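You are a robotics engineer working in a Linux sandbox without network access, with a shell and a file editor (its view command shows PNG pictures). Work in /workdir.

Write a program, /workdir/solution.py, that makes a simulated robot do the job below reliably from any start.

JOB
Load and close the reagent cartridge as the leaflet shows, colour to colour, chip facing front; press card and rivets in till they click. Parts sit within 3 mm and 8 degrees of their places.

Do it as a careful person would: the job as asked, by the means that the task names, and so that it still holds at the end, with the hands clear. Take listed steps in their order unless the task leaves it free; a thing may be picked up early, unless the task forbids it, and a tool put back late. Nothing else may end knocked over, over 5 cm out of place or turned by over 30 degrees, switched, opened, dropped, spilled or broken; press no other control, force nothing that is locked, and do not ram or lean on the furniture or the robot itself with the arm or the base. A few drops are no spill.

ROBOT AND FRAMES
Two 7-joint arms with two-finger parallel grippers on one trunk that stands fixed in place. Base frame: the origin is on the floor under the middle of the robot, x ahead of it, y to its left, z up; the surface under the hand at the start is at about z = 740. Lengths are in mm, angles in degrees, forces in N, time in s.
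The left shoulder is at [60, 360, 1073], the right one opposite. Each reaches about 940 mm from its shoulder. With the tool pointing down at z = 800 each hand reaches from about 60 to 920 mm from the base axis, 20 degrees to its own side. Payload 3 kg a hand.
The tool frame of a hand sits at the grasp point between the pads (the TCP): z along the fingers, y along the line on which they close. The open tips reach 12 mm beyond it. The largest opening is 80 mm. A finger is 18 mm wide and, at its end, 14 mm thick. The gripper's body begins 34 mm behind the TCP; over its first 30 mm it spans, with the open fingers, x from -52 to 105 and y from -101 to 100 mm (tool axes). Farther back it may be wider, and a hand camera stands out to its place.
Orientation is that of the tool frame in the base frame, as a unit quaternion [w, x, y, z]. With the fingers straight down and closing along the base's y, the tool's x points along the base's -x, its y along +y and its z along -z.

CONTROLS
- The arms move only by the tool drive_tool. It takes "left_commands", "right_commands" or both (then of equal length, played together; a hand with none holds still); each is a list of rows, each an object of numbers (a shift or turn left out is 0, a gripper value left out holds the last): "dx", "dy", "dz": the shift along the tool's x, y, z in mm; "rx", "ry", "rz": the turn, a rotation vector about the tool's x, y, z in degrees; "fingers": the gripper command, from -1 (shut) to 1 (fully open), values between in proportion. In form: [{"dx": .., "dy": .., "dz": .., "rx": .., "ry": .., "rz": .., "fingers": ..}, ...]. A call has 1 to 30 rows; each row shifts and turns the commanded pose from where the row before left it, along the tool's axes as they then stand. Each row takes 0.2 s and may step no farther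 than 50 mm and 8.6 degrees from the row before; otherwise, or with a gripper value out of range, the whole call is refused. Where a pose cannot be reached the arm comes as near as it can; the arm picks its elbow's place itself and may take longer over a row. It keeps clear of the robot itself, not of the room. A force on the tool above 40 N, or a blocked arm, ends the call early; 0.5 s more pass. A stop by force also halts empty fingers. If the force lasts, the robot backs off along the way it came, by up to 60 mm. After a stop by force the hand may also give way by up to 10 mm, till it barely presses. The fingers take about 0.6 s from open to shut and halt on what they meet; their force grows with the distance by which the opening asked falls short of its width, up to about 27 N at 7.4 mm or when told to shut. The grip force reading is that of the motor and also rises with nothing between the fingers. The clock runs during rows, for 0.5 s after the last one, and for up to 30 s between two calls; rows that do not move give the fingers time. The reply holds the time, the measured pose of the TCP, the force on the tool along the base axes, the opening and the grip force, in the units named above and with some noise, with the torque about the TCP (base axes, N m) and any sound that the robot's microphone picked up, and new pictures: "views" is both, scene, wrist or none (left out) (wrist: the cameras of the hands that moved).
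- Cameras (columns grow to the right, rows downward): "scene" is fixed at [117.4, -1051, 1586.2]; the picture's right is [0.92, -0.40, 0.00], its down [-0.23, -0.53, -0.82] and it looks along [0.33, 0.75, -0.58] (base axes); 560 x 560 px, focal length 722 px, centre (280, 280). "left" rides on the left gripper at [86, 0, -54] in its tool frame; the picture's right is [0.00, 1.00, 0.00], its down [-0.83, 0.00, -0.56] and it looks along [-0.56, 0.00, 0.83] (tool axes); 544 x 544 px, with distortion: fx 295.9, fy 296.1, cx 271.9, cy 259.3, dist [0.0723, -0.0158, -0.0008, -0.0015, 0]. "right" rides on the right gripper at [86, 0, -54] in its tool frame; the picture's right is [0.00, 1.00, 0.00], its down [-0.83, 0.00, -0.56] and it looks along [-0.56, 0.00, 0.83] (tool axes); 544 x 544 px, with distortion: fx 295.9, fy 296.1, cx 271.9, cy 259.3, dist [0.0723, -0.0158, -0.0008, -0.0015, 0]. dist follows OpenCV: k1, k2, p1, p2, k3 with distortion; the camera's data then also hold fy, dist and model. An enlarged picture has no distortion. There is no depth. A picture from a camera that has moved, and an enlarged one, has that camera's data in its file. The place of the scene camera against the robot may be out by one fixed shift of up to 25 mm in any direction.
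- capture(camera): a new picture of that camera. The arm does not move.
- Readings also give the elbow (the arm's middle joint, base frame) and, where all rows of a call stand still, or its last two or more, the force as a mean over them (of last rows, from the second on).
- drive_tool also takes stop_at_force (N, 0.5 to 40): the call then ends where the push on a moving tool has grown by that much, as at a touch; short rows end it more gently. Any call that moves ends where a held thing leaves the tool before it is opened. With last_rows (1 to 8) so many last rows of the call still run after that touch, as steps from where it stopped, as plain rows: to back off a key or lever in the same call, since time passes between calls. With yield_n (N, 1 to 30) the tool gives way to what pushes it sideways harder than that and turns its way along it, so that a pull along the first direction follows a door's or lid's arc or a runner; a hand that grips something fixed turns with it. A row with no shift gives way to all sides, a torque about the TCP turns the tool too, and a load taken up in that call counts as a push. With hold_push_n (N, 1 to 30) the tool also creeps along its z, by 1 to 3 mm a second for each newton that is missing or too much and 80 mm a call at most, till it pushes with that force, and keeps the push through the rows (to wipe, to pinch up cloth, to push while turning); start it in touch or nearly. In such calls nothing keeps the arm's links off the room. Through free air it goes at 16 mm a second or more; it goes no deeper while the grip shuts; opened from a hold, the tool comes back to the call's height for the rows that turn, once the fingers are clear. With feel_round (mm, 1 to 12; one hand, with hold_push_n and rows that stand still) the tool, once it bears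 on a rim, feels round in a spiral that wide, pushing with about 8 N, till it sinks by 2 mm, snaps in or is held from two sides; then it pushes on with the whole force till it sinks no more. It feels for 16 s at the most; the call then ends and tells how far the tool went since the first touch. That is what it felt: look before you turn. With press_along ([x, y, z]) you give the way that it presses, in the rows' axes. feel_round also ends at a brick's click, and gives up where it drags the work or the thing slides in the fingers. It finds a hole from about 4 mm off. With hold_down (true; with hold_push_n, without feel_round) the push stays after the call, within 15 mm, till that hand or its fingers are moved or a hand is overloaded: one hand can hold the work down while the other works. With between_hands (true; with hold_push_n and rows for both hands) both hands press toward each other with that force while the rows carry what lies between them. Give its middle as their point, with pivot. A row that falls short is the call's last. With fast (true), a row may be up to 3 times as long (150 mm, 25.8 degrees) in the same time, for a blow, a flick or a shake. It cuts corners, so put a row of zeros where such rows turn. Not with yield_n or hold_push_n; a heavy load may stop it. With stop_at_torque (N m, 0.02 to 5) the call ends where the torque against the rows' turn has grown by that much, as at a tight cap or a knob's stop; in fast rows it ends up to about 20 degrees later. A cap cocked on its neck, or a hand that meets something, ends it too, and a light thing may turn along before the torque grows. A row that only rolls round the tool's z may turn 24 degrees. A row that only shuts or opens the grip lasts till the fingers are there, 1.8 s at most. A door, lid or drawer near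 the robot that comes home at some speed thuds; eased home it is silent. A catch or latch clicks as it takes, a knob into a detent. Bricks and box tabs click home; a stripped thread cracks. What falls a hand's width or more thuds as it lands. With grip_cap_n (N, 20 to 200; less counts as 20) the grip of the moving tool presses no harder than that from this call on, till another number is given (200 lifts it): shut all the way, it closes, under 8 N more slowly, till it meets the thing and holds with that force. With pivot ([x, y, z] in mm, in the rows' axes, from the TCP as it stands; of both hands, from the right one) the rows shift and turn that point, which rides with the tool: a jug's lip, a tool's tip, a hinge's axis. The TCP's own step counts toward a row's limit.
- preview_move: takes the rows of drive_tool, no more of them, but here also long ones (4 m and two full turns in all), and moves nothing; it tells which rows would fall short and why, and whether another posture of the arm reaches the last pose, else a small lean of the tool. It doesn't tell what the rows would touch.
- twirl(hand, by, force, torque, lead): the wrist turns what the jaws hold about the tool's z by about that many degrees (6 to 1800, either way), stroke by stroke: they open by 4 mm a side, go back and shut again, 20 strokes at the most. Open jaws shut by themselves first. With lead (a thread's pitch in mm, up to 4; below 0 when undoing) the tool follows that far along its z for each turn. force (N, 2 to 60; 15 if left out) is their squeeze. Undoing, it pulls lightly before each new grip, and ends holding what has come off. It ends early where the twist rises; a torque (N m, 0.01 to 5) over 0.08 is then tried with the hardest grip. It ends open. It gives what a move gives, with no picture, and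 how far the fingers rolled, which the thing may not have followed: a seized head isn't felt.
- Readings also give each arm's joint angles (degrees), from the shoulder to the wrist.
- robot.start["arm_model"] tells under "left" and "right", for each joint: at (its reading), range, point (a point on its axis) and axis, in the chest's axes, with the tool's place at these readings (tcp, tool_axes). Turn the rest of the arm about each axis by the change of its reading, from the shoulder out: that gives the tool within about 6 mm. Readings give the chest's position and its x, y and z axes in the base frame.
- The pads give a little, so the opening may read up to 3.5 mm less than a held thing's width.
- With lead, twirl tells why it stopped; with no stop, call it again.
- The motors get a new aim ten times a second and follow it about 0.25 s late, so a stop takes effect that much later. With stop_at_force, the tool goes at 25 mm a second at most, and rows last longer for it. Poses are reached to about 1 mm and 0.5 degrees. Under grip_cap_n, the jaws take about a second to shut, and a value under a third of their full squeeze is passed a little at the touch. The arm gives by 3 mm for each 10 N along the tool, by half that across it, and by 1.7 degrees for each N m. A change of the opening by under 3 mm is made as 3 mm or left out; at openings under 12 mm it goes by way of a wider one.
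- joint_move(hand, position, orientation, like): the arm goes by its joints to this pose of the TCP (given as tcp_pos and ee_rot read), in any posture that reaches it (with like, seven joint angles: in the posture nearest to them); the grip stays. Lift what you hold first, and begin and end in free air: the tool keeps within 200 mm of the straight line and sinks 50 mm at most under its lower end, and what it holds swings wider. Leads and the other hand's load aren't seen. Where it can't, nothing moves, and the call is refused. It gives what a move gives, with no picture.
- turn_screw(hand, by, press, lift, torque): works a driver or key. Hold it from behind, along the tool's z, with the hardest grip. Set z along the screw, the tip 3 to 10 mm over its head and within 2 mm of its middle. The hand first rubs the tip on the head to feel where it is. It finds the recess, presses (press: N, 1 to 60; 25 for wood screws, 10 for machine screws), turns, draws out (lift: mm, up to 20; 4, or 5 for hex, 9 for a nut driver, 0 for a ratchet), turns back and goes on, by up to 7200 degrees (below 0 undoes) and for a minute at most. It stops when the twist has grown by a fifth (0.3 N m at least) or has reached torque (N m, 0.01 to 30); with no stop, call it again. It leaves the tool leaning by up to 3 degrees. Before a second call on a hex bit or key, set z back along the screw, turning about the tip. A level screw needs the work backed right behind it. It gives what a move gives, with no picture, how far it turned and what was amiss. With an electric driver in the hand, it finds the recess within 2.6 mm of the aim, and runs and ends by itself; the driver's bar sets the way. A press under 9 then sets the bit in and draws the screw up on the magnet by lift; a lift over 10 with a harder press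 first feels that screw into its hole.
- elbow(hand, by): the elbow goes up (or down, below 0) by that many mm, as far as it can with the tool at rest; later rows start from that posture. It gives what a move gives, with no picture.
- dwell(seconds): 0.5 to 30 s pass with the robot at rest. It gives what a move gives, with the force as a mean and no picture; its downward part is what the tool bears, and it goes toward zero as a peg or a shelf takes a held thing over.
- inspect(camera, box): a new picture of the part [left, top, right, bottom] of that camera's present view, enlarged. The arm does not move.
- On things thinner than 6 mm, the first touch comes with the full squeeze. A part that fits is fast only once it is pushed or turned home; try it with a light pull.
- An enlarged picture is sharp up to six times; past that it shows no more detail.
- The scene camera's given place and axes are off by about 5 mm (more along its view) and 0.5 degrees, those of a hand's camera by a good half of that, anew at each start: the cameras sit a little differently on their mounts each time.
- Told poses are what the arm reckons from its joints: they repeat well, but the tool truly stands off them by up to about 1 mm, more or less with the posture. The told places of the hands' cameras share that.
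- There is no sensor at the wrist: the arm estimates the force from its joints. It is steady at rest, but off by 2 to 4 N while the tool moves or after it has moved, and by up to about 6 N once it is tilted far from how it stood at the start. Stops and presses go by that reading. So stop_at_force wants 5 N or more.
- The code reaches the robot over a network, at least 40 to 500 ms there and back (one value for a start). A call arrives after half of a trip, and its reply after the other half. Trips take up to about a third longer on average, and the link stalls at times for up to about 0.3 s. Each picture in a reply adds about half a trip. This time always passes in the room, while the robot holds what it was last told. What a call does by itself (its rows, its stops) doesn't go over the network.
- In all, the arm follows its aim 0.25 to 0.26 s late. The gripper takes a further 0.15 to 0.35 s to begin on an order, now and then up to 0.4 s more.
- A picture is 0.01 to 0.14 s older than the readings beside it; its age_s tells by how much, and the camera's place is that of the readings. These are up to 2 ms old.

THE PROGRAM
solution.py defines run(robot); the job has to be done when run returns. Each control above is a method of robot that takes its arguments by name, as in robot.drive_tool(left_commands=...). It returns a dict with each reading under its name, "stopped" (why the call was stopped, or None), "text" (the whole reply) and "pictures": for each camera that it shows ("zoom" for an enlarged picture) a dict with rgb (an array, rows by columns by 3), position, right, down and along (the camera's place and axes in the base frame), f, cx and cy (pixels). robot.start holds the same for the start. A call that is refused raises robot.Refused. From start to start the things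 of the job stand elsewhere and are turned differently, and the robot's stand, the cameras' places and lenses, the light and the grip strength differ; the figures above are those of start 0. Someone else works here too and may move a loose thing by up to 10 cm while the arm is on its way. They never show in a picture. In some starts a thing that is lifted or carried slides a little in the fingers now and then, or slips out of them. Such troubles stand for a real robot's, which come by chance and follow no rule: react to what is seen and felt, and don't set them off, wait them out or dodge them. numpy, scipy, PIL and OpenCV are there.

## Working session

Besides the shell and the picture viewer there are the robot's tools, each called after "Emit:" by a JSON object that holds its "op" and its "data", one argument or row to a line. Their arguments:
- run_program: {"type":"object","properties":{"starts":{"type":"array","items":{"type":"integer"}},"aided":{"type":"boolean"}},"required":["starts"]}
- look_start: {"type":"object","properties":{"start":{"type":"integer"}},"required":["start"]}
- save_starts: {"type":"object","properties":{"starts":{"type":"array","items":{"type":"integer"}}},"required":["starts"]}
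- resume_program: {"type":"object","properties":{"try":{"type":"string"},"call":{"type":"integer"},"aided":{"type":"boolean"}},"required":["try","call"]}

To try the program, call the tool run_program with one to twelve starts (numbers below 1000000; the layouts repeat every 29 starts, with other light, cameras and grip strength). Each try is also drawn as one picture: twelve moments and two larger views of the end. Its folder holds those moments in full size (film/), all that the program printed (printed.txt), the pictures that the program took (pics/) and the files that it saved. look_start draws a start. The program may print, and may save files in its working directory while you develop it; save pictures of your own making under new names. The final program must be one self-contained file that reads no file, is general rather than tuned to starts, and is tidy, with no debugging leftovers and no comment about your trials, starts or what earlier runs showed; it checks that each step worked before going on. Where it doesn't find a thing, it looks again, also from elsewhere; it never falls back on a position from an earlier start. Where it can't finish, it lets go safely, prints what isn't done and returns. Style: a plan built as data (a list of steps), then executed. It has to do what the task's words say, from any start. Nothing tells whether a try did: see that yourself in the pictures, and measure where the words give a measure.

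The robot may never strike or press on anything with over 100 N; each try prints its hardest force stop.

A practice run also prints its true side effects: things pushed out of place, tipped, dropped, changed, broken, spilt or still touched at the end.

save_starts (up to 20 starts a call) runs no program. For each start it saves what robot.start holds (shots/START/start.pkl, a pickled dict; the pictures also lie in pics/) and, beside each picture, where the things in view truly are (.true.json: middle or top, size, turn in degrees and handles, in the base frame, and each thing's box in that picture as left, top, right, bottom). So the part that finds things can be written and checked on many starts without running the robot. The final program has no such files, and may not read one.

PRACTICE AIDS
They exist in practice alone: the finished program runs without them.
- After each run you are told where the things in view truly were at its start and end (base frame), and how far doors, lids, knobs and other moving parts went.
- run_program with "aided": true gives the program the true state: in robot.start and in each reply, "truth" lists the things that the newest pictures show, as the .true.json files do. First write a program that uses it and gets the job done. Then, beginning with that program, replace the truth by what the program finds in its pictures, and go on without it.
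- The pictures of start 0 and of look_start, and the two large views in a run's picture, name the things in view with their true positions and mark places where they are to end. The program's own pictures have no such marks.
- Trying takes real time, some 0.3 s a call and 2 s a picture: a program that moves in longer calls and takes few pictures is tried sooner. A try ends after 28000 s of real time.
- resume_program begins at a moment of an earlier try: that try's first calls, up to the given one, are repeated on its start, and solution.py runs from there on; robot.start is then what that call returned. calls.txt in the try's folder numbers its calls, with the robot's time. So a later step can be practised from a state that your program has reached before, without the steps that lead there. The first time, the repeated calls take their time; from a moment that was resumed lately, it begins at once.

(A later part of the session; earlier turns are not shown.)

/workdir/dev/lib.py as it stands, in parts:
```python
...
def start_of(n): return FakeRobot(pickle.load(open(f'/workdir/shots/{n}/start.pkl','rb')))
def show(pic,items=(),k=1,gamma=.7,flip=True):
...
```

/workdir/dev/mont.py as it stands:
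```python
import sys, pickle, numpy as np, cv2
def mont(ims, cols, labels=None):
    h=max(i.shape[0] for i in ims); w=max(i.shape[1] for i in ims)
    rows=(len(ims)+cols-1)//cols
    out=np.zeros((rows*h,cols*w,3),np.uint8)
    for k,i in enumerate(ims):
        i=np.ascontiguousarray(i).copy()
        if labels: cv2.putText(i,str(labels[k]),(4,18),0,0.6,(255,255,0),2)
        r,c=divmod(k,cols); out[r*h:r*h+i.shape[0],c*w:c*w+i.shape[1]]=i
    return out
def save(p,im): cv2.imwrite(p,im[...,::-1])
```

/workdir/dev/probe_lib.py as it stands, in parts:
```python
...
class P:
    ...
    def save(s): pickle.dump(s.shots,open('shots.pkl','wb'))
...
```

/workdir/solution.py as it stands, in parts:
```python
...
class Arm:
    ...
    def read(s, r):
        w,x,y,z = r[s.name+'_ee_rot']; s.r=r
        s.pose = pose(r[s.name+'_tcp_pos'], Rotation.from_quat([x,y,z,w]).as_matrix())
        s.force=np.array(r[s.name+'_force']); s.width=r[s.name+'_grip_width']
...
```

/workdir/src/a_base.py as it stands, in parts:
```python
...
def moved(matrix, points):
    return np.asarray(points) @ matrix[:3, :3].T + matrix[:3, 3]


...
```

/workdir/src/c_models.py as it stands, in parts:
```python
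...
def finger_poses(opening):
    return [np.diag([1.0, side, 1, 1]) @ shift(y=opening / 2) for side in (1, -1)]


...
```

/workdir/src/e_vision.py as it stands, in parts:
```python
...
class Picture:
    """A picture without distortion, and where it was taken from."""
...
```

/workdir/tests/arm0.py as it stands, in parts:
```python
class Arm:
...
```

```bash
cd /workdir && cat src/c_models.py src/d_arm.py
```

```text
# ---------------------------------------------------------------- what there is
# Bench axes: from the middle of the cartridge's underside to the right, to the back and up.

TABLE_HEIGHT = 740.0
MAT_THICKNESS = 8.0
WELL_TOP = 35.2
POST_TOP = 64.3
WELLS = {colour: (12 + 28 * column, row)
         for row, colours in ((27, "red orange yellow green"), (-27, "blue purple pink brown"))
         for column, colour in enumerate(colours.split())}
BAYS = {"teal": (-94, 14), "black": (-60, 14), "cream": (-26, 14)}
SOCKET = (-88, -36)
SLOT = (-42, -38)
POSTS = {"front left": (-121, -40), "back left": (-121, 40), "front right": (121, -28), "back right": (121, 28)}
VIAL_HOLES = [(182 + 42 * column, row) for row in (-96, -54) for column in range(4)]
RIVET_HOLES = [(-185 - 40 * column, -170) for column in range(4)]
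TUBE_STAND = (-180, -95)
CARD_STAND = (-265, -95)
RING_COLOURS = {"red": (215, 75, 70), "orange": (230, 140, 80), "yellow": (225, 200, 80), "green": (80, 190, 110),
                "blue": (80, 135, 215), "purple": (155, 110, 210), "pink": (230, 140, 180), "brown": (160, 110, 70)}

CARTRIDGE = Shape(
    [block((-130, 130), (-50, 50), (0, 4)),
     block((-4, 112), (-47, 47), (0, 35)),
     block((-111, -9), (-22, 45), (0, 35)),
     block((-60, -24), (-43, -33), (0, 32.5)),
     turned([(9, 0), (9, 35)], None, *SOCKET),
     *[turned([(7.5, 0), (7.5, 60)], None, *post) for post in POSTS.values()],
     *[turned([(5.2, 60), (5.2, POST_TOP)], None, *post) for post in POSTS.values()]],
    [*[ring(*well, WELL_TOP, 13) for well in WELLS.values()],
     *[ring(*post, POST_TOP, 3.25) for post in POSTS.values()],
     ring(*SOCKET, 35, 5.8, hole=True)])

TABLE = block((-900, 900), (-265, 450), (-40, -MAT_THICKNESS))
MAT = block((-340, 340), (-224, 80), (-MAT_THICKNESS, 0))
FIXTURES = Shape(
    [block((160, 330), (-118, -32), (0, 20)),
     block((-326, -164), (-191, -149), (0, 16.2)),
     block((-194, -166), (-109, -81), (0, 16)),
     block((-284, -246), (-101, -89), (0, 10)),
     *[block((u - 16, u + 16), (v - 16, v + 16), (0, 8)) for u in (-121, 121) for v in (-41, 41)],
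     block((-620, -400), (130, 330), (-8, 40))],
    [*[ring(*hole, 20, 8.3, hole=True) for hole in VIAL_HOLES],
     *[ring(*hole, 16.2, 3.25, hole=True) for hole in RIVET_HOLES]])

LEAFLET = Shape([block((-211.5, 211.5), (0, 3), (0, 303), "light").at(turn("x", -30))], spacing=8)

VIAL = Shape([turned([(6, 0), (8, 3), (8, 41)], "light"), turned([(9, 41), (9, 54), (8, 55)], "vivid")],
             [ring(0, 0, 55, 4.5)])
TANK = Shape([block((-14, 14), (-28, 28), (0, 43), "light", 1.5), block((-14, 14), (-28, 28), (43, 55), "any", 1.5)],
             [ring(0, 0, 55, 8)], spacing=3)
TUBE = Shape([turned([(3.5, 0), (5.5, 3), (5.5, 34)], "any"), turned([(6.5, 34), (6.5, 44), (5.5, 45)], "light")],
             [ring(0, 0, 45, 3.3)], spacing=1.5)
CARD = Shape([block((-15, 15), (-2, 2), (0, 36), "vivid", 0.8)],
             [*[stroke((x, -2.3, 23), (x, -2.3, 31), (0, -1, 0), 4) for x in (-5, 5)],
              *[stroke((-5, -2.3, z), (5, -2.3, z), (0, -1, 0), 4) for z in (23, 31)]])
RIVET = Shape([turned([(1.8, 0), (3, 3), (3, 13)], "dark"), turned([(8.5, 13), (8.5, 23), (7, 25)], "dark")],
              [ring(0, 0, 25, 7)], spacing=1.2)
COVER = Shape([block((-130, 130), (-50, 50), (0, 4), "light"), block((-7.5, 44.5), (-7, 7), (4, 24))],
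              [*[ring(*well, 4, 6.5, hole=True) for well in WELLS.values()],
               *[ring(*bay, 4, 11, hole=True) for bay in BAYS.values()],
               *[ring(*post, 4, 5.8, hole=True) for post in POSTS.values()],
               ring(*SOCKET, 4, 5, hole=True)], spacing=6)

# The hand, in tool axes. A finger is given from its pad's face outward.
FINGER = [block((-9, 9), (0, 14), (-6, 12)), block((-9, 9), (8, 18), (-12, -6)),
          block((-10, 10), (8, 22), (-18, -12)), block((-11, 11), (4, 25), (-34, -18))]
PALM = [block((-18, 18), (-101, 101), (-50, -34)), block((-26, 26), (-101, 101), (-110, -50)),
        block((-52, -26), (-16, 16), (-82, -45)), block((26, 87), (-13, 13), (-100, -70)),
        block((-12, 14), (-13, 13), (-30, 0)).at(shift(85, 0, -57) @ turn("y", -34)),
        turned([(46, -295), (46, -110)]), block((-30, 30), (-100, 100), (-165, -110))]
PAD_EDGES = [stroke((9, 9, -5), (9, 9, 10), (1, 0, 0)), stroke((9, 2, -6), (9, 8, -6), (1, 0, 0), 6),
             stroke((9, 2, 11.5), (9, 8, 11.5), (1, 0, 0), 6), stroke((-7, 9, -6), (7, 9, -6), (0, 0, -1)),
             stroke((-9, 2, -6), (-9, 8, -6), (0, 0, -1), 6)]


def finger_poses(opening):
    return [np.diag([1.0, side, 1, 1]) @ shift(y=opening / 2) for side in (1, -1)]


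def fingers(tool, opening):
    return [solid.at(tool @ matrix) for matrix in finger_poses(opening) for solid in FINGER]


# ---------------------------------------------------------------- arms

ROW_KEYS = ("dx", "dy", "dz", "rx", "ry", "rz", "fingers")


def tool_heading(tool):
    """The hand's turn about the upright, 0 with the camera toward the robot."""
    return np.degrees(np.arctan2(-tool[..., 0, 1], tool[..., 1, 1]))


class Arm:
    """One arm with its gripper and camera."""

    def __init__(self, robot, name):
        self.robot, self.name = robot, name
        start, model = robot.start, robot.start["arm_model"][name]
        chest = pose(start["chest position"], np.transpose(start["chest axes"]))
        self.joint_points = moved(chest, model["point"])
        self.joint_axes = unit(np.array(model["axis"]) @ chest[:3, :3].T)
        self.zero_joints, self.limits = np.array(model["at"]), np.array(model["range"]).T
        self.zero_tool = chest @ pose(model["tcp"], Rotation.from_matrix(np.transpose(model["tool_axes"])).as_matrix())
        self.shoulder = self.joint_points[0]
        self.read(start)
        self.aim, self.opening = self.pose, 80.0
        self.mount = inv(pose(self.pose[:3, 3], self.zero_tool[:3, :3])) @ camera_pose(start["pictures"][name])
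        self.lens = start["pictures"][name]
        self.correction = np.eye(4)
        self.parked = False

    def read(self, reply):
        w, x, y, z = reply[f"{self.name}_ee_rot"]
        self.pose = pose(reply[f"{self.name}_tcp_pos"], Rotation.from_quat([x, y, z, w]).as_matrix())
        self.width = reply[f"{self.name}_grip_width"]
        self.joints = np.array(reply[f"{self.name}_joint angles"])
        self.stopped, self.heard = reply.get("stopped"), reply.get("heard") or ""

    def kinematics(self, joints):
        """For rows of joint angles: the tool's poses, and a point and the direction of each joint's axis."""
        axes, origin = np.tile(np.eye(3), (len(joints), 1, 1)), 0
        points, directions = [], []
        for point, axis, turns in zip(self.joint_points, self.joint_axes, np.radians(joints - self.zero_joints).T):
            points.append(origin + axes @ point)
            directions.append(axes @ axis)
            cross, turns = np.cross(np.eye(3), axis), turns[:, None, None]
            axes = axes @ (np.eye(3) + np.sin(turns) * cross + (1 - np.cos(turns)) * (cross @ cross))
            origin = points[-1] - axes @ point
        links = np.tile(np.eye(4), (len(joints), 1, 1))
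        links[:, :3, :3], links[:, :3, 3] = axes, origin
        return links @ self.zero_tool, np.stack(points, 1), np.stack(directions, 1)

    def bearing(self, tools):
        """The direction of the tool as seen from the shoulder."""
        return heading((tools[..., :3, 3] - self.shoulder).T)

    def roll(self, tools):
        """The last joint's angle if the tool pointed down."""
        middle = self.limits[:, 6].mean()
        roll = np.sign(self.joint_axes[6, 2]) * (tool_heading(tools) - self.bearing(tools))
        return (roll - middle + 180) % 360 - 180 + middle

    def postures(self, tools):
        """For each pose: the joint angles, how awkward they are (inf: out of reach), and points of the forearm."""
        joints = np.tile([0.0, 25, 0, 110, 0, 45, 0], (len(tools), 1))
        joints[:, 0] = self.bearing(tools) * np.sign(self.joint_axes[0, 2])
        joints[:, 6] = roll = self.roll(tools)
        low, high = self.limits
        for _ in range(22):
            reached, points, directions = self.kinematics(joints)
            shifts = (tools[:, :3, 3] - reached[:, :3, 3]) / 300
            turns = np.cross(reached[:, :3, :3], tools[:, :3, :3], axis=1).sum(2) / 2
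            error = np.c_[shifts, turns]
            size = norm(error, axis=1)
            error *= np.minimum(1, 0.3 / (size + 1e-9))[:, None]
            columns = np.concatenate([np.cross(directions, reached[:, None, :3, 3] - points) / 300, directions], 2)
            ease = np.radians(np.maximum(low + 25 - joints, 0) - np.maximum(joints - high + 25, 0)) * 0.3
            ease[:, 2] -= 0.04 * np.radians(joints[:, 2])
            wanted = error - np.einsum("nji,nj->ni", columns, ease)
            gram = columns.transpose(0, 2, 1) @ columns + 2e-3 * np.eye(6)
            joints = joints + np.degrees(ease + (columns @ np.linalg.solve(gram, wanted[..., None]))[..., 0])
            joints = np.clip(joints, low, high)
        room = np.minimum(joints - low, high - joints)
        room[:, 3] = np.minimum(room[:, 3] + 5, joints[:, 3] - 28)
        room = np.c_[room, np.minimum(roll - low[6], high[6] - roll) + 5]
        awkward = (np.maximum(1 - room / 35, 0) ** 2).sum(1) * 3 + (joints[:, 2] / 70) ** 2
        awkward[(size > 0.01) | (room.min(1) < 6)] = np.inf
        shares = np.linspace(0, 1, 6)[None, :, None]
        return joints, awkward, points[:, 4:5] * (1 - shares) + points[:, 3:4] * shares

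    def call(self, rows, **options):
        """Play rows. The robot's own aim drifts from the one kept here, so that is drawn toward the reading."""
        heard = ""
        for first in range(0, len(rows), 30):
            self.read(self.robot.drive_tool(**{f"{self.name}_commands": rows[first:first + 30]}, **options))
            heard += str(self.heard)
            if self.stopped:
                break
        distance, turned_by = gap(self.aim, self.pose)
        astray = self.stopped or distance > 1.5 or turned_by > 1
        self.aim, self.heard = between(self.aim, self.pose, 1 if astray else 0.4), heard
        self.parked = False

    def drive(self, *targets, step=40.0, **options):
        """Go along straight lines through the poses; None is a short pause."""
        rows = []
        for target in targets:
            start, target = self.aim, self.aim if target is None else target
            distance, turned_by = gap(start, target)
            count = int(max(distance / step, turned_by / 8.4)) + 1
            for index in range(count):
                onward = between(start, target, (index + 1) / count)
                change, self.aim = inv(self.aim) @ onward, onward
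                numbers = [*change[:3, 3], *rotation_vector(change[:3, :3]), self.opening / 40 - 1]
                rows.append(dict(zip(ROW_KEYS, map(float, numbers))))
        self.call(rows, **options)

    def feel(self, target, force=8.0, step=4.0):
        """Go slowly to the pose, or till something is touched; tells how far short the tool stayed."""
        self.drive(target, step=step, stop_at_force=force)
        return gap(self.pose, target)[0]

    def press(self, force, rows=6, **options):
        """Push straight down, whichever way the tool leans."""
        along = (self.pose[:3, :3].T @ -UP).tolist()
        self.call([{}] * rows, hold_push_n=float(force), press_along=along, **options)
        self.aim = self.pose

    def rise(self, height):
        """Go straight up to that height. The first step is long: after a push the robot's aim lies deep."""
        for _ in range(3):
            if height - self.pose[2, 3] > 3:
                self.drive(raised(self.aim, height - self.aim[2, 3]), step=49)

    def set_opening(self, opening):
        self.opening = float(np.clip(opening, 0, 80))
        self.call([{"fingers": self.opening / 40 - 1}])

    def jump(self, target, joints):
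        """Change over to another posture by the joints."""
        x, y, z, w = Rotation.from_matrix(target[:3, :3]).as_quat().tolist()
        self.read(self.robot.joint_move(hand=self.name, position=target[:3, 3].tolist(),
                                        orientation=[w, x, y, z], like=joints.tolist()))
        self.aim = self.pose

    def picture(self, target=None, radius=None):
        """A picture of the ball of that radius about the target, or of all that the camera sees."""
        size = self.lens["rgb"].shape[0]
        half, middle = size / 2, np.full(2, size / 2)
        if target is not None:
            point = moved(inv(self.pose @ self.mount @ self.correction), target)
            flat = point[:2] / point[2]
            half = np.clip(self.lens["f"] * radius * norm(point) / point[2] ** 2, size / 12, size / 2)
            middle = flat * (1 + self.lens["dist"][0] * (flat @ flat)) * self.lens["f"] + [self.lens["cx"], self.lens["cy"]]
        side = 2 * int(half)
        left, top = np.clip(middle - side / 2, 0, size - side).astype(int).tolist()
        reply = self.robot.inspect(camera=self.name, box=[left, top, left + side, top + side])
        return Picture(reply["pictures"]["zoom"], self)
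```

```bash
cd /workdir && cat src/e_vision.py dev/lib.py dev/truth.py dev/sh.py
```

```text
# ---------------------------------------------------------------- pictures

def camera_pose(data):
    axes = np.transpose([data["right"], data["down"], data["along"]])
    return pose(data["position"], Rotation.from_matrix(axes).as_matrix())


def sample(image, pixels):
    pixels = pixels.astype("f4")
    return cv2.remap(image, pixels[..., 0], pixels[..., 1], cv2.INTER_LINEAR, borderMode=cv2.BORDER_REPLICATE)


class Picture:
    """A picture without distortion, and where it was taken from."""

    def __init__(self, data, arm=None):
        self.arm, self.told, self.rgb = arm, camera_pose(data), data["rgb"]
        self.f, self.middle = data["f"], np.array([data["cx"], data["cy"]])
        if np.any(data.get("dist", 0)):
            lens = np.array([[self.f, 0, data["cx"]], [0, data["fy"], data["cy"]], [0, 0, 1]])
            self.rgb = cv2.undistort(self.rgb, lens, np.array(data["dist"]))
        self.size = np.array(self.rgb.shape[1::-1])
        self.tool = self.told @ inv(arm.mount) if arm else None
        self.opening = arm.width if arm else None
        self.fingers = fingers(self.tool, arm.width) if arm else []

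    @property
    def camera(self):
        return self.told @ self.arm.correction if self.arm else self.told

    @property
    def eye(self):
        return self.camera[:3, 3]

    def project(self, points):
        """Pixels of points, and how many pixels a millimetre covers there."""
        local = (points - self.eye) @ self.camera[:3, :3]
        scale = self.f / np.maximum(local[..., 2], 1e-3)
        return local[..., :2] * scale[..., None] + self.middle, scale

    def shows(self, points, border=3):
        pixels = self.project(points)[0]
        return ((pixels > border) & (pixels < self.size - 1 - border)).all(-1)

    @cached_property
    def tones(self):
        """The picture with its dark parts spread out."""
        return cv2.GaussianBlur(np.sqrt(self.rgb.astype("f4") + 12) * 16, (0, 0), 0.8)

    @cached_property
    def grain(self):
        """The change of tone from pixel to pixel where there is no edge."""
        tones = self.tones[::3]
        return 0.25 + float(np.median(norm(tones[:, 2:] - tones[:, :-2], axis=2))) / 2

    def find_edges(self, points, normals, reach):
        """How far each edge lies from its point along the normal (mm), and how clear it is (0 to 1).

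        The outline is first shifted as a whole, so that a point does not settle on a neighbouring edge.
        """
        pixels, scales = self.project(points)
        scale = float(np.median(scales))
        across = normals @ self.camera[:3, :2]
        stretch = norm(across, axis=1) / scales
        across = unit(across)
        stride = max(0.5, scale / 12)
        count = int(np.ceil(max(reach * scale, 2) / stride))
        steps = np.arange(-count - 3, count + 4)
        lines = pixels[:, None] + stride * steps[:, None] * across[:, None]
        along = across[:, None, ::-1] * [1, -1] * max(1, 0.35 * scale)
        before, middle, after = (sample(self.tones, lines + side * along) for side in (-1, 0, 1))
        profile = (before + middle + after) / 3
        slope = norm(profile[:, 4:] - profile[:, :-4], axis=2) / (4 * stride)
        slant = norm(after - before, axis=2)[:, 2:-2] / (2 * max(1, 0.35 * scale))
        peaks = (slope[:, 1:-1] >= slope[:, 2:]) & (slope[:, 1:-1] > slope[:, :-2])
        sharp = np.maximum(slope - 0.7 * slant - np.percentile(slope, 10, axis=1)[:, None] * (count > 8), 0)[:, 1:-1]
        clear = sharp ** 2 / (sharp ** 2 + (1.5 * self.grain) ** 2)
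        merit = peaks * clear * (1 + 0.15 * np.log1p(sharp / self.grain))

        rows = np.arange(len(points))
        blurred = cv2.GaussianBlur(merit.astype("f4"), (0, 1), max(1.0, count / 6), borderType=cv2.BORDER_CONSTANT)
        grid = np.linspace(-count, count, 15)
        shifts = np.array([(x, y) for x in grid for y in grid if x * x + y * y <= count ** 2])
        places = np.rint(across @ shifts.T).astype(int).clip(-count, count)
        votes = blurred[rows[:, None], places + count].sum(0) * (1 - 0.2 * (shifts ** 2).sum(1) / count ** 2)
        window = np.exp(-0.5 * ((steps[3:-3] - places[:, [votes.argmax()]]) / max(2.0, count / 3)) ** 2)
        best = (merit * window).argmax(1)
        left, top, right = (slope[rows, best + side] for side in (0, 1, 2))
        fine = np.clip(0.5 * (left - right) / np.minimum(left - 2 * top + right, -1e-6), -0.5, 0.5)
        return (best - count + fine) * stride * stretch, (peaks * clear)[rows, best]

    def outline(self, shape, matrix, others):
        """The part of a shape's outline that this picture can show."""
        points, normals, owners = shape.outline(matrix, self.eye)
        seen = self.shows(points)
        seen[seen] = ~hidden(points[seen], self.eye, others + self.fingers)
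        return points[seen], normals[seen], owners[seen]


def robust_solve(rows, offsets, weights, tolerances, information, pull):
    """Least squares with a prior, in which stray edges count little."""
    change = np.zeros(rows.shape[1])
    for slack in (6, 3, 1.5, 1, 1):
        misfit = (rows @ change - offsets) / (slack * tolerances)
        weight = weights / (1 + misfit ** 2) ** 2 / (2 * tolerances) ** 2
        change = np.linalg.solve(rows.T @ (weight[:, None] * rows) + information, rows.T @ (weight * offsets) + pull)
    return change


def pose_change(start, end, pivot):
    """The small shift and turn that take the start to the end, about a point that rides with them."""
    turned_by = np.radians(rotation_vector(end[:3, :3] @ start[:3, :3].T))
    return np.r_[moved(end, pivot) - moved(start, pivot), turned_by]


def spread(shifts, turns, axes=np.eye(3)):
    """The information matrix of a pose that is known to so many mm along and degrees about the axes."""
    both = np.kron(np.eye(2), axes)
    return both @ np.diag(np.r_[shifts, np.radians(turns)] ** -2.0) @ both.T


@dataclass
class Fit:
    """A fitted pose; for each picture, the share of the outline that it can show and the share of that found."""
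    pose: np.ndarray
    shown: np.ndarray
    found: np.ndarray

    @property
    def quality(self):
        return float(self.found @ self.shown / (self.shown.sum() + 0.1))


def fit(shape, guess, pictures, prior, others=(), reaches=(4, 2, 1, 0.6), slack=0.4, pivot=None, anchor=None):
    """Lay a shape on the edges of the pictures. Each picture may be out of place by about slack."""
    pivot = shape.centre if pivot is None else pivot
    anchor = guess if anchor is None else anchor
    current, drifts = guess, np.zeros((len(pictures), 3))
    information = np.eye(6 + drifts.size) / slack ** 2
    information[:6, :6] = prior
    shown, found = np.zeros((2, len(pictures)))
    for reach in reaches:
        centre, pieces = moved(current, pivot), []
        shown[:] = found[:] = 0
        for index, picture in enumerate(pictures):
            points, normals, _ = picture.outline(shape, shift(*drifts[index]) @ current, list(others))
            if len(points) < 6:
                continue
            offsets, clear = picture.find_edges(points, normals, reach)
            rows = np.zeros((len(points), len(information)))
            rows[:, :3] = rows[:, 6 + 3 * index:9 + 3 * index] = normals
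            rows[:, 3:6] = np.cross(points - centre, normals)
            tolerance = np.hypot(0.2 + reach / 8, 0.4 / picture.project(centre)[1])
            pieces.append((rows, offsets, clear, np.full(len(points), tolerance), np.full(len(points), index)))
        if not pieces:
            break
        rows, offsets, clear, tolerances, source = map(np.concatenate, zip(*pieces))
        pull = -information @ np.r_[pose_change(anchor, current, pivot), drifts.ravel()]
        change = robust_solve(rows, offsets, clear, tolerances, information, pull)
        current, drifts = nudged(current, change[:6], centre), drifts + change[6:].reshape(-1, 3)
        agreement = clear * np.exp(-0.5 * ((rows @ change - offsets) / tolerances) ** 2)
        shown = np.bincount(source, minlength=len(pictures)).astype(float)
        found = np.bincount(source, agreement, len(pictures)) / np.maximum(shown, 1)
    whole = [max(len(shape.outline(current, picture.eye)[0]), 1) for picture in pictures]
    return Fit(current, shown / whole, found)
"exec the src files into this namespace, with offline helpers"
import sys,glob,pickle,time,os,json
sys.path.insert(0,'/workdir/dev')
from mont import mont,save
for _f in sorted(glob.glob('/workdir/src/*.py')): exec(compile(open(_f).read(),_f,'exec'))
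np.set_printoptions(precision=2,suppress=True,linewidth=170)
class FakeRobot:
    class Refused(Exception): pass
    def __init__(s,start): s.start=start
def start_of(n): return FakeRobot(pickle.load(open(f'/workdir/shots/{n}/start.pkl','rb')))
def show(pic,items=(),k=1,gamma=.7,flip=True):
    im=(255*(pic.rgb/255.)**gamma).astype('u1')
    if k!=1: im=cv2.resize(im,None,fx=k,fy=k,interpolation=cv2.INTER_CUBIC)
    for it in items:
        pts,col=it if isinstance(it,tuple) else (it,(255,0,0))
        for q in (pic.project(pts)[0]+.5)*k-.5:
            if abs(q).max()<1e4: cv2.circle(im,(int(round(q[0]*16)),int(round(q[1]*16))),16,col,-1,cv2.LINE_AA,4)
    return np.ascontiguousarray(im[::-1,::-1]) if flip else im
import json, pickle, numpy as np
def truth(s):
    th={}
    for c in ['scene','left','right']:
        for t in json.load(open(f'/workdir/shots/{s}/pics/000_{c}.true.json'))['things']:
            k=(t['name'],tuple(t.get('centre',t.get('top',[0]))))
            th[k]={a:b for a,b in t.items() if a!='box'}
    return list(th.values())
import sys; sys.path.insert(0,'/workdir/dev')
from mont import *
S=pickle.load(open(sys.argv[1],'rb'))
ks=sys.argv[3:]
cols=int(sys.argv[2])
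def g(im): return (255*(im/255.)**0.7).astype(np.uint8)
save('/workdir/tmp/a.png',mont([g(S[k]['rgb'][::-1,::-1]) for k in ks],cols,ks))
```

```bash
cd /workdir && cat tmp/k.py dev/mont.py tests/arm0.py tests/t3.py dev/ba.py; ls runs/*; ls shots/0 shots/0/pics
```

```text
exec(open('dev/lib.py').read())
r=start_of(0); L=Arm(r,'left'); Rr=Arm(r,'right')
print(L.mount, Rr.mount)
FR=shift(697.3,-66.4,748)@turn('z',-84.68)
def ori(p,h,t): return shift(*p)@turn('z',h)@turn('y',t)@FINGERS_DOWN
T=np.array([ori(moved(FR,[-128,-39,145]),95,70),ori(moved(FR,[-128,38,145]),110,70),ori(moved(FR,[-356,-185,87]),11,-20),ori([475,349,870],-110,0),ori(moved(FR,[-121,40,130]),5,0),ori(moved(FR,[96,27,50]),-85,0)])
t=time.time(); q,c,_=L.postures(T); print(q,c,time.time()-t)
T=np.array([ori([700,-66,820],h,t) for t in (0,30,70,-30) for h in range(-180,180,15)]*5)
t=time.time(); q,c,_=Rr.postures(T); print(c[:96].reshape(4,24).round(1),time.time()-t)
print([len(s.skin) for s in (VIAL,TANK,TUBE,CARD,RIVET,COVER)],[len(s.skin(9)) for s in PALM],[len(s.skin(3.5)) for s in FINGER])
S=pickle.load(open('runs/004_start0/shots.pkl','rb')); par=pickle.load(open('tmp/par2.pkl','rb'))
L.correction=pose([par[f'h{i}'] for i in range(3)],Rotation.from_rotvec([par[f'h{i}'] for i in (3,4,5)],degrees=True).as_matrix().T)
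print({k:round(float(v),2) for k,v in par.items() if k[0]!='v'})
P={k:Picture(v,Rr if k[0] in 'IJ' else L) for k,v in S.items()}
ims=[]
def go(shape,T,keys,others=[]):
    pics=[P[k] for k in keys]; t=time.time()
    f=fit(shape,T,pics,spread([5,5,2],[3,3,8]),others); print(keys,moved(inv(FR),f.pose[:3,3]),f.pose[:3,2],f.shown,f.found,round(time.time()-t,3))
    ims.append(show(pics[0],[pics[0].outline(shape,f.pose,others)[0]]))
fx=FIXTURES.at(FR)
go(CARTRIDGE,FR,['AL','BL','CL','AR','BR','CR'])
go(TANK,shift(666,170,748),['Etank','Dtank','Ftank'])
go(TANK,shift(555,316,740)@turn('z',-3),['Dcream','Ecream','Fcream'])
go(TUBE,FR@shift(-180,-95,2),['Dtube','Etube','Ftube'],fx)
go(CARD,FR@shift(-265,-95,0),['Dcard','Ecard','Fcard'],fx)
go(RIVET,shift(491,273,748.5)@turn('z',11)@turn('y',-90)@shift(z=-12.5),['Driv','Eriv','Friv'],fx)
go(VIAL,shift(619,-256,750),['Iblue','Jblue'],fx)
go(VIAL,shift(701,-254,748),['Ibrown','Jbrown'],fx)
go(COVER,shift(556,-79,748)@turn('z',-85),['GL','GR','HL','HR'],fx)
save('tmp/a.png',mont(ims,3))
import sys, pickle, numpy as np, cv2
def mont(ims, cols, labels=None):
    h=max(i.shape[0] for i in ims); w=max(i.shape[1] for i in ims)
    rows=(len(ims)+cols-1)//cols
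    out=np.zeros((rows*h,cols*w,3),np.uint8)
    for k,i in enumerate(ims):
        i=np.ascontiguousarray(i).copy()
        if labels: cv2.putText(i,str(labels[k]),(4,18),0,0.6,(255,255,0),2)
        r,c=divmod(k,cols); out[r*h:r*h+i.shape[0],c*w:c*w+i.shape[1]]=i
    return out
def save(p,im): cv2.imwrite(p,im[...,::-1])
class Arm:
    def __init__(s, robot, name):
        s.robot, s.name = robot, name
        s.read(robot.start); s.aim = s.pose.copy(); s.fingers = 1.0
    def read(s, r):
        w,x,y,z = r[s.name+'_ee_rot']; s.r=r
        s.pose = pose(r[s.name+'_tcp_pos'], Rotation.from_quat([x,y,z,w]).as_matrix())
        s.force=np.array(r[s.name+'_force']); s.width=r[s.name+'_grip_width']
    def drive(s, *targets, step=45, opening=None, rest=0, tag=None, **kw):
        if opening is not None: s.fingers=opening/40-1
        rows=[]
        for t in targets:
            d,a=gap(s.aim,t); n=int(max(d/step,a/8))+1; a0=s.aim
            for i in range(n):
                b=between(a0,t,(i+1)/n); rel=inv(s.aim)@b; s.aim=b
                rows.append(dict(zip('dx dy dz rx ry rz fingers'.split(),map(float,[*rel[:3,3],*rotation_vector(rel[:3,:3]),s.fingers]))))
        rows+=[dict(fingers=s.fingers)]*rest
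        while rows:
            r=s.robot.drive_tool(**{s.name+'_commands':rows[:30]},**kw); rows=rows[30:]; s.read(r)
            if r['stopped']: break
        if tag: s.show(tag)
        if r['stopped'] or 'hold_push_n' in kw or 'yield_n' in kw: s.aim=s.pose.copy()
        else: s.aim=between(s.aim,s.pose,.4)
        return r
    def show(s,tag):
        r=s.r; extra={k:v for k,v in r.items() if not k.startswith(('left','right','chest')) and k not in('text','clock','pictures','truth','stopped')}
        print(tag,r['clock'],'uvw',np.round(moved(inv(FR),s.pose[:3,3]),1),'err',np.round(s.pose[:3,3]-s.aim[:3,3],1),'%.2f'%gap(s.pose,s.aim)[1],'F',s.force,'w',s.width,r[s.name+'_gripper_force'],(r['stopped'] or '')[:18],{k[:12]:str(v)[:230] for k,v in extra.items() if not k.startswith('stopped')} or '')
    def jm(s,T,like=None):
        x,y,z,w=Rotation.from_matrix(T[:3,:3]).as_quat()
        s.read(s.robot.joint_move(hand=s.name,position=T[:3,3].tolist(),orientation=[w,x,y,z],like=like or s.r[s.name+'_joint angles'])); s.aim=T.copy()
    def zoom(s,name,pt,half=60):
        c=s.pose@shift(86,0,-54); d=moved(inv(c),pt); a=d@[-.56,0,.83]
        u=272+296*d[1]/a; v=259+296*(d@[-.83,0,-.56])/a
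        u=min(max(u,half),544-half); v=min(max(v,half),544-half)
        r=s.robot.inspect(camera=s.name,box=[int(u-half),int(v-half),int(u+half),int(v+half)])
        SHOTS[name]=dict(r['pictures']['zoom'],tcp=s.pose.copy(),truth=r.get('truth'))
        import pickle; pickle.dump(SHOTS,open('shots.pkl','wb'))
SHOTS={}
FR=shift(697.3,-66.4,748)@turn('z',-84.68)
def at(u,v,w,yaw=0,tilt=0): return FR@shift(u,v,w)@turn('z',yaw)@turn('y',tilt)@FINGERS_DOWN
def W(a): return moved(inv(FR),a.pose[:3,3])[2]
def J(a): print('    J',a.r[a.name+'_joint angles'],a.r[a.name+'_elbow'])
def ori(p,h,t): return shift(*p)@turn('z',h)@turn('y',t)@FINGERS_DOWN
def run(robot):
    a=Arm(robot,'left')
    A=20
    P=ori([475,349,790],-110,0)
    a.drive(ori([480,250,900],-50,0),raised(P,80),opening=72); J(a)
    a.drive(P,step=15,stop_at_force=10,tag='down')
    a.drive(rest=1,opening=0,tag='shut')
    a.drive(raised(P,90),at(-94,14,130),at(-94,14,89),tag='near')
    a.drive(at(-94,14,50),step=5,stop_at_force=8,tag='in')
    a.drive(rest=1,opening=66); a.drive(raised(a.aim,80),ori([500,250,880],0,0)); J(a)
    foot=np.array([np.cos(np.radians(11)),np.sin(np.radians(11)),0])
    R=pose(np.array([491,273,748.5])+12.5*foot)@turn('z',11)@turn('y',-90)   # z from tip to head
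    hc=moved(R,[0,0,19])
    P=ori(hc-5*foot+[0,0,6.5],11,-A)
    G=inv(R)@P; print(np.round(inv(G),2))
    a.drive(raised(P,80),opening=23,tag='hover'); J(a); a.zoom('hover',hc,50)
    a.drive(P,step=15,stop_at_force=10,tag='down'); a.zoom('down',hc,70)
    a.drive(rest=1,opening=0,tag='shut')
    a.drive(raised(P,130),step=20,tag='lift'); a.zoom('held',moved(a.pose,[0,0,8]),60)
    for name,(u,v),h in (('a',(-121,-40),95),('b',(-121,40),110)):
        S=FR@shift(u,v,51)@turn('z',h+84.68+180)@turn('z',180)
        T=S@G; print('tool z',T[:3,2].round(2),'x',T[:3,0].round(2))
        top=T[:3,3]+[0,0,70]
        a.drive(ori(top,h,0),ori(top,h,35),raised(T,70),tag='tilted'); J(a)
        a.drive(raised(T,18),step=15,tag='near'); a.zoom('near'+name,moved(FR,[u,v,64]),70)
        for du,dv in ([(0,0),(1.2,0),(0,1.2),(-2.2,0),(0,-2.2)] if name=='a' else [(0,0)]):
            o=shift(*(FR[:3,:3]@[du,dv,0]))
            a.drive(raised(a.aim,moved(inv(FR),T[:3,3])[2]+18-W(a)),step=20)
            a.drive(o@raised(T,17))
            a.drive(o@raised(T,7),step=2,stop_at_force=7,tag=f'off {du} {dv} goal {moved(inv(FR),T[:3,3])[2]+7:.1f}')
            if a.r['stopped']:
                a.drive(rest=2,hold_push_n=8,feel_round=4,press_along=list(a.aim[:3,:3].T@-UP),tag='   feel')
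        if name=='a':
            a.drive(raised(a.aim,70),tag='up'); a.zoom('held2',moved(a.pose,[0,0,8]),60)
    a.drive(raised(T,2),step=2,stop_at_force=7,tag='in'); a.zoom('in',moved(a.pose,[0,0,8]),60)
    a.drive(rest=1,opening=30,tag='open'); a.zoom('open',moved(a.pose,[0,0,8]),60)
    a.drive(raised(a.aim,80),tag='up')
    a.drive(at(-121,40,130,90),opening=0,tag='over'); J(a); a.zoom('over',moved(FR,[-121,40,70]),50)
    a.drive(at(-121,40,100,90),tag='near')
    a.drive(at(-121,40,84,90),step=2,stop_at_force=7,tag='touch')
    a.drive(rest=6,hold_push_n=15,tag='push15')
    a.drive(rest=6,hold_push_n=28,tag='push28')
    a.drive(raised(a.aim,50),step=50,tag='up'); a.zoom('after',moved(FR,[-121,40,70]),50)
import sys; sys.path.insert(0,'/workdir/dev')
from mont import *
from scipy.spatial.transform import Rotation as Rot
from scipy.optimize import least_squares
def rz(a): return Rot.from_euler('z',a,degrees=True).as_matrix()
def cam(pic,he,dv=np.zeros(6)):
    R=np.array([pic['right'],pic['down'],pic['along']]); u,_,vt=np.linalg.svd(R); R=u@vt
    C=pic['position']+R.T@he[:3]
    R=Rot.from_rotvec(he[3:6],degrees=True).as_matrix()@R
    return C+dv[:3],R@Rot.from_rotvec(dv[3:],degrees=True).as_matrix()
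def proj(pic,CR,X):
    q=(X-CR[0])@CR[1].T
    x=q[...,0]/q[...,2]; y=q[...,1]/q[...,2]
    if 'dist' in pic:
        k1,k2,p1,p2,_=pic['dist']; r=np.minimum(x*x+y*y,2); f=1+k1*r+k2*r*r
        x,y=x*f+2*p1*x*y+p2*(r+2*x*x),y*f+2*p2*x*y+p1*(r+2*y*y)
    return np.stack([x*pic['f']+pic['cx'],y*pic.get('fy',pic['f'])+pic['cy']],-1)
def search(img,p,n,L,sign=None):
    s=np.arange(-L,L+.01,.5)
    t=np.c_[-n[:,1],n[:,0]]
    acc=0
    for o in (-1,0,1):
        P=(p+o*t)[:,None]+s[None,:,None]*n[:,None]
        acc=acc+cv2.remap(img,P[...,0].astype('f4'),P[...,1].astype('f4'),cv2.INTER_LINEAR,borderMode=cv2.BORDER_REPLICATE)/3
    d=acc[:,2:]-acc[:,:-2]; g=np.linalg.norm(d,axis=2)
    if sign is not None: g=g*np.where((sign!=0)[:,None],(d.sum(2)*sign[:,None]>0),1)
    k=(g*np.exp(-.5*(s[1:-1]/L)**2))[:,1:-1].argmax(1)+1; i=np.arange(len(p))
    a,b,c=g[i,k-1],g[i,k],g[i,k+1]
    off=s[1:-1][k]+.5*np.clip(.5*(a-c)/np.minimum(a-2*b+c,-1e-6),-1,1)
    return off,b
def circ(c,r,n=36,a0=0,a1=360):
    a=np.radians(np.linspace(a0,a1,n,endpoint=False)); e=np.c_[np.cos(a),np.sin(a),0*a]
    return np.array(c)+r*e, e
def line(a,b,nrm,n=12):
    t=np.linspace(0,1,n)[:,None]; return np.array(a)*(1-t)+np.array(b)*t, np.tile(np.array(nrm,float),(n,1))
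def fit(S,keys,par,free,model,Ls,pv=0.3):
    groups=sorted({k[0] for k in keys})
    for g in groups:
        for i in range(6): par.setdefault(f'v{g}{i}',0.)
    free=list(free)+([f'v{g}{i}' for g in groups for i in range(6)] if pv else [])
    imgs={k:cv2.GaussianBlur(S[k]['rgb'].astype('f4'),(0,0),.8) for k in keys}
    def CR(p,k): return cam(S[k],np.array([p[f'h{i}'] for i in range(6)]),np.array([p[f'v{k[0]}{i}'] for i in range(6)]))
    for L in Ls:
        X,N,sg,T=model(par); obs={}
        for k in keys:
            cr=CR(par,k); p=proj(S[k],cr,X); t=proj(S[k],cr,X+.01*T)-p; t/=np.linalg.norm(t,axis=1)[:,None]
            n=np.c_[-t[:,1],t[:,0]]; n*=np.sign(((proj(S[k],cr,X+.01*N)-p)*n).sum(1))[:,None]
            ok=np.where((p>4).all(1)&(p<540).all(1))[0]
            if len(ok)==0: continue
            sc=S[k]['f']/np.median((X[ok]-cr[0])@cr[1][2])
            off,b=search(imgs[k],p[ok],n[ok],max(L*sc,2.5),sg[ok]); m=b>5
            obs[k]=(ok[m],(p[ok]+off[:,None]*n[ok])[m],n[ok][m],sc)
        def res(x,full=True):
            p=dict(par); p.update(zip(free,x)); X=model(p)[0]
            r=[((proj(S[k],CR(p,k),X[o[0]])-o[1])*o[2]).sum(1)/o[3]/max(.06,L/4) for k,o in obs.items()]
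            r=np.concatenate(r)
            if not full: return r*max(.06,L/4)
            r=np.sign(r)*np.sqrt(np.log1p(r*r))
            return np.r_[r*.3,[p[f]/(pv if int(f[-1])<3 else pv/6) for f in free if f[0]=='v' and len(f)==3],[p[f]/(3 if int(f[-1])<3 else .3) for f in free if f[0]=='h' and len(f)==2]]
        x=least_squares(res,[par[f] for f in free],max_nfev=8,diff_step=None).x
        par.update(zip(free,x)); r=res(x,False)
    print('n',len(r),'med',np.median(abs(r)).round(3),{f:round(float(par[f]),2) for f in free if not (f[0]=='v' and len(f)==3)})
    print({g:[round(float(par[f'v{g}{i}']),2) for i in range(6)] for g in groups})
    return CR
def ortho(pic,CR,o,U,V,u0,u1,v0,v1,sc,step=10):
    us=np.arange(u0,u1,1/sc); vs=np.arange(v1,v0,-1/sc)
    p=proj(pic,CR,o+us[None,:,None]*U+vs[:,None,None]*V).astype('f4')
    im=cv2.remap(pic['rgb'],p[...,0],p[...,1],cv2.INTER_CUBIC); im=(255*(im/255.)**.7).astype('u1'); g=im.copy()
    for u in range(int(np.ceil(u0/step))*step,u1,step): cv2.line(g,(round((u-u0)*sc),0),(round((u-u0)*sc),9999),(255,0,0),1)
    for v in range(int(np.ceil(v0/step))*step,v1,step): cv2.line(g,(0,round((v1-v)*sc)),(9999,round((v1-v)*sc)),(255,0,0),1)
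    im=cv2.addWeighted(im,.7,g,.3,0)
    for u in range(int(np.ceil(u0/step))*step,u1,step): cv2.putText(im,str(u),(int((u-u0)*sc)-10,12),0,.4,(255,255,0),1)
    for v in range(int(np.ceil(v0/step))*step,v1,step): cv2.putText(im,str(v),(0,int((v1-v)*sc)+3),0,.4,(255,255,0),1)
    return im
def overlay(S,k,CR,X):
    im=(255*(S[k]['rgb']/255.)**.7).astype('u1')
    for q in proj(S[k],CR,X):
        if abs(q).max()<1e4: cv2.circle(im,(int(round(q[0]*16)),int(round(q[1]*16))),14,(255,0,0),-1,cv2.LINE_AA,4)
    return im[::-1,::-1]
runs/003_start0:
calls.txt
film
film.png
pics
printed.txt
solution.py

runs/004_start0:
calls.txt
film
film.png
pics
printed.txt
shots.pkl
solution.py

runs/005_start0:
calls.txt
film
film.png
pics
printed.txt
shots.pkl
solution.py

runs/006_start0:
calls.txt
film
film.png
pics
printed.txt
solution.py

runs/007_start0:
calls.txt
film
film.png
pics
printed.txt
shots.pkl
solution.py

runs/008_start0:
calls.txt
film
film.png
pics
printed.txt
shots.pkl
solution.py

runs/009_start0:
calls.txt
film
film.png
pics
printed.txt
shots.pkl
solution.py

runs/010_start0:
calls.txt
film
film.png
pics
printed.txt
shots.pkl
solution.py

runs/011_start0:
calls.txt
film
film.png
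pics
printed.txt
shots.pkl
solution.py
shots/0:
pics
start.pkl

shots/0/pics:
000_left.json
000_left.png
000_left.true.json
000_right.json
000_right.png
000_right.true.json
000_scene.json
000_scene.png
000_scene.true.json
```

View /workdir/start0/pics/000_scene.png

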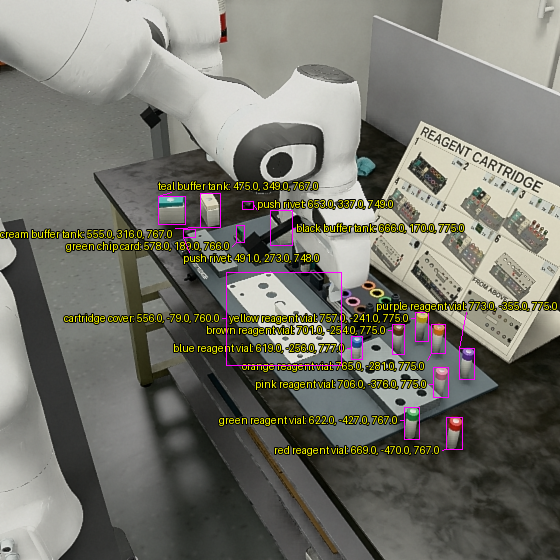

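View /workdir/start0/pics/000_left.png

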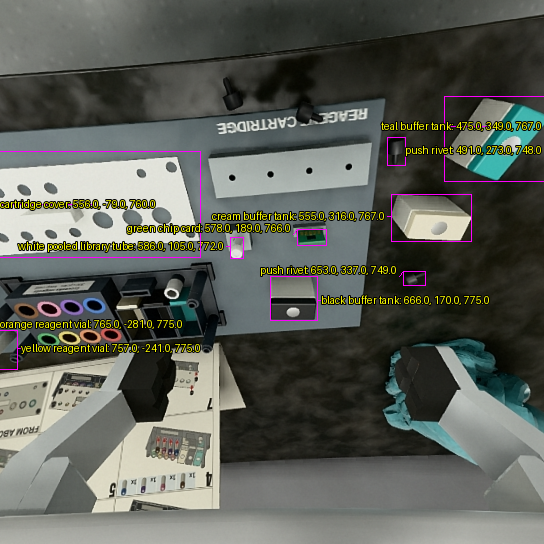

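```bash
cd /workdir && cat > tmp/p.py <<'E'
exec(open('dev/lib.py').read())
for n in ('005','007','008','011'):
    S=pickle.load(open(f'runs/{n}_start0/shots.pkl','rb')); print(n,{k:round(v['f']) for k,v in S.items()})
E
python3 tmp/p.py; sed -n '/def run/,$p' runs/005_start0/solution.py | head -40; python3 -c "
import pickle;s=pickle.load(open('/workdir/shots/0/start.pkl','rb'));print(s['arm_model']['left']['range'], s['pictures']['left'].keys())"
```

```text
005 {'side': 722, 'side1': 2022, 'side2': 4396, 'side3': 1064, 'front': 722, 'front1': 2022, 'front2': 4396, 'front3': 1064, 'front20': 722, 'front201': 2022, 'front202': 4396, 'front203': 1064, 'f20': 296, 'f20z': 901, 'front0': 722, 'front01': 2022, 'front02': 4396, 'front03': 1064, 'f0': 296, 'f0z': 1350, 'side0': 722, 'side01': 2022, 'side02': 4396, 'side03': 1064, 'back': 722, 'back1': 2022, 'back2': 4396, 'back3': 1064, 'f80': 296, 'f80a': 1184, 'f80b': 1184}
007 {'held': 900, 'near': 1347, 'in': 900, 'end': 900, 'after': 1346}
008 {'tank': 628, 'tanknear': 812, 'end-60': 739, 'tankafter': 1011, 'card': 1155, 'cardnear': 1155, 'end-42': 739, 'cardin': 1155, 'cardin2': 1155, 'cardafter': 1346, 'tube': 1155, 'tubenear': 1155, 'end-88': 739, 'tubein': 900, 'tubeafter': 1346, 'cover': 335, 'covernear': 546, 'end5': 739, 'coverafter': 627}
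011 {'hover': 1614, 'down': 1155, 'held': 1348, 'neara': 1157, 'held2': 1348, 'nearb': 1157, 'in': 1348, 'open': 1348, 'over': 1613, 'after': 1613}
def run(robot):
    p=P(robot)
    S=robot.start['pictures']['scene']['position']
    T=np.array([560,-300,950.])
    v=(T-S)/np.linalg.norm(T-S)
    z=np.array([0,0,-1.]); z=z-v*(z@v); z/=np.linalg.norm(z)
    def shots(nm):
        p.cap('scene',nm); t,R=pose(p.r,'right')
        p.zoom('scene',nm+'1',t-R[:,2]*60,100)
        p.zoom('scene',nm+'2',t-R[:,2]*15,46)
        p.zoom('scene',nm+'3',t-R[:,2]*150,190)
    p.goto('right',T,np.c_[np.cross(v,z),v,z]); shots('side')
    p.goto('right',T,np.c_[-v,np.cross(z,-v),z]); shots('front')
    p.goto('right',T,np.c_[-v,np.cross(z,-v),z],fingers=-0.5,still=6); shots('front20')
    p.cap('right','f20'); t,R=pose(p.r,'right'); p.zoom('right','f20z',t,90)
    p.goto('right',T,np.c_[-v,np.cross(z,-v),z],fingers=-1,still=6); shots('front0')
    p.cap('right','f0'); t,R=pose(p.r,'right'); p.zoom('right','f0z',t,60)
    p.goto('right',T,np.c_[np.cross(v,z),v,z]); shots('side0')
    p.goto('right',T,np.c_[v,np.cross(z,v),z],fingers=1); shots('back')
    p.cap('right','f80'); t,R=pose(p.r,'right'); p.zoom('right','f80a',t+R[:,1]*45,70); p.zoom('right','f80b',t-R[:,1]*45,70)
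    p.save()
[[-164.0, 164.0], [-99.0, 99.0], [-164.0, 164.0], [6.0, 174.0], [-164.0, 164.0], [-33.0, 179.0], [-209.0, 119.0]] dict_keys(['position', 'right', 'down', 'along', 'f', 'cx', 'cy', 'fy', 'dist', 'model', 'age_s', 'rgb'])
```

```bash
cd /workdir && cat > tmp/p.py <<'E'
exec(open('dev/lib.py').read())
r=start_of(0); R=Arm(r,'right')
S=pickle.load(open(f'runs/005_start0/shots.pkl','rb'))
ims=[]
for k,w in (('f20z',20),('f0z',0),('f80a',80),('f80b',80)):
    R.width=w; p=Picture(S[k],R)
    pts=np.concatenate([moved(p.tool@m,mk.points) for m in finger_poses(w) for mk in PAD_EDGES])
    ims.append(show(p,[pts],gamma=.45,k=1.4))
save('tmp/a.png',mont(ims,2))
E
python3 tmp/p.py
```

```text
(no output)
```

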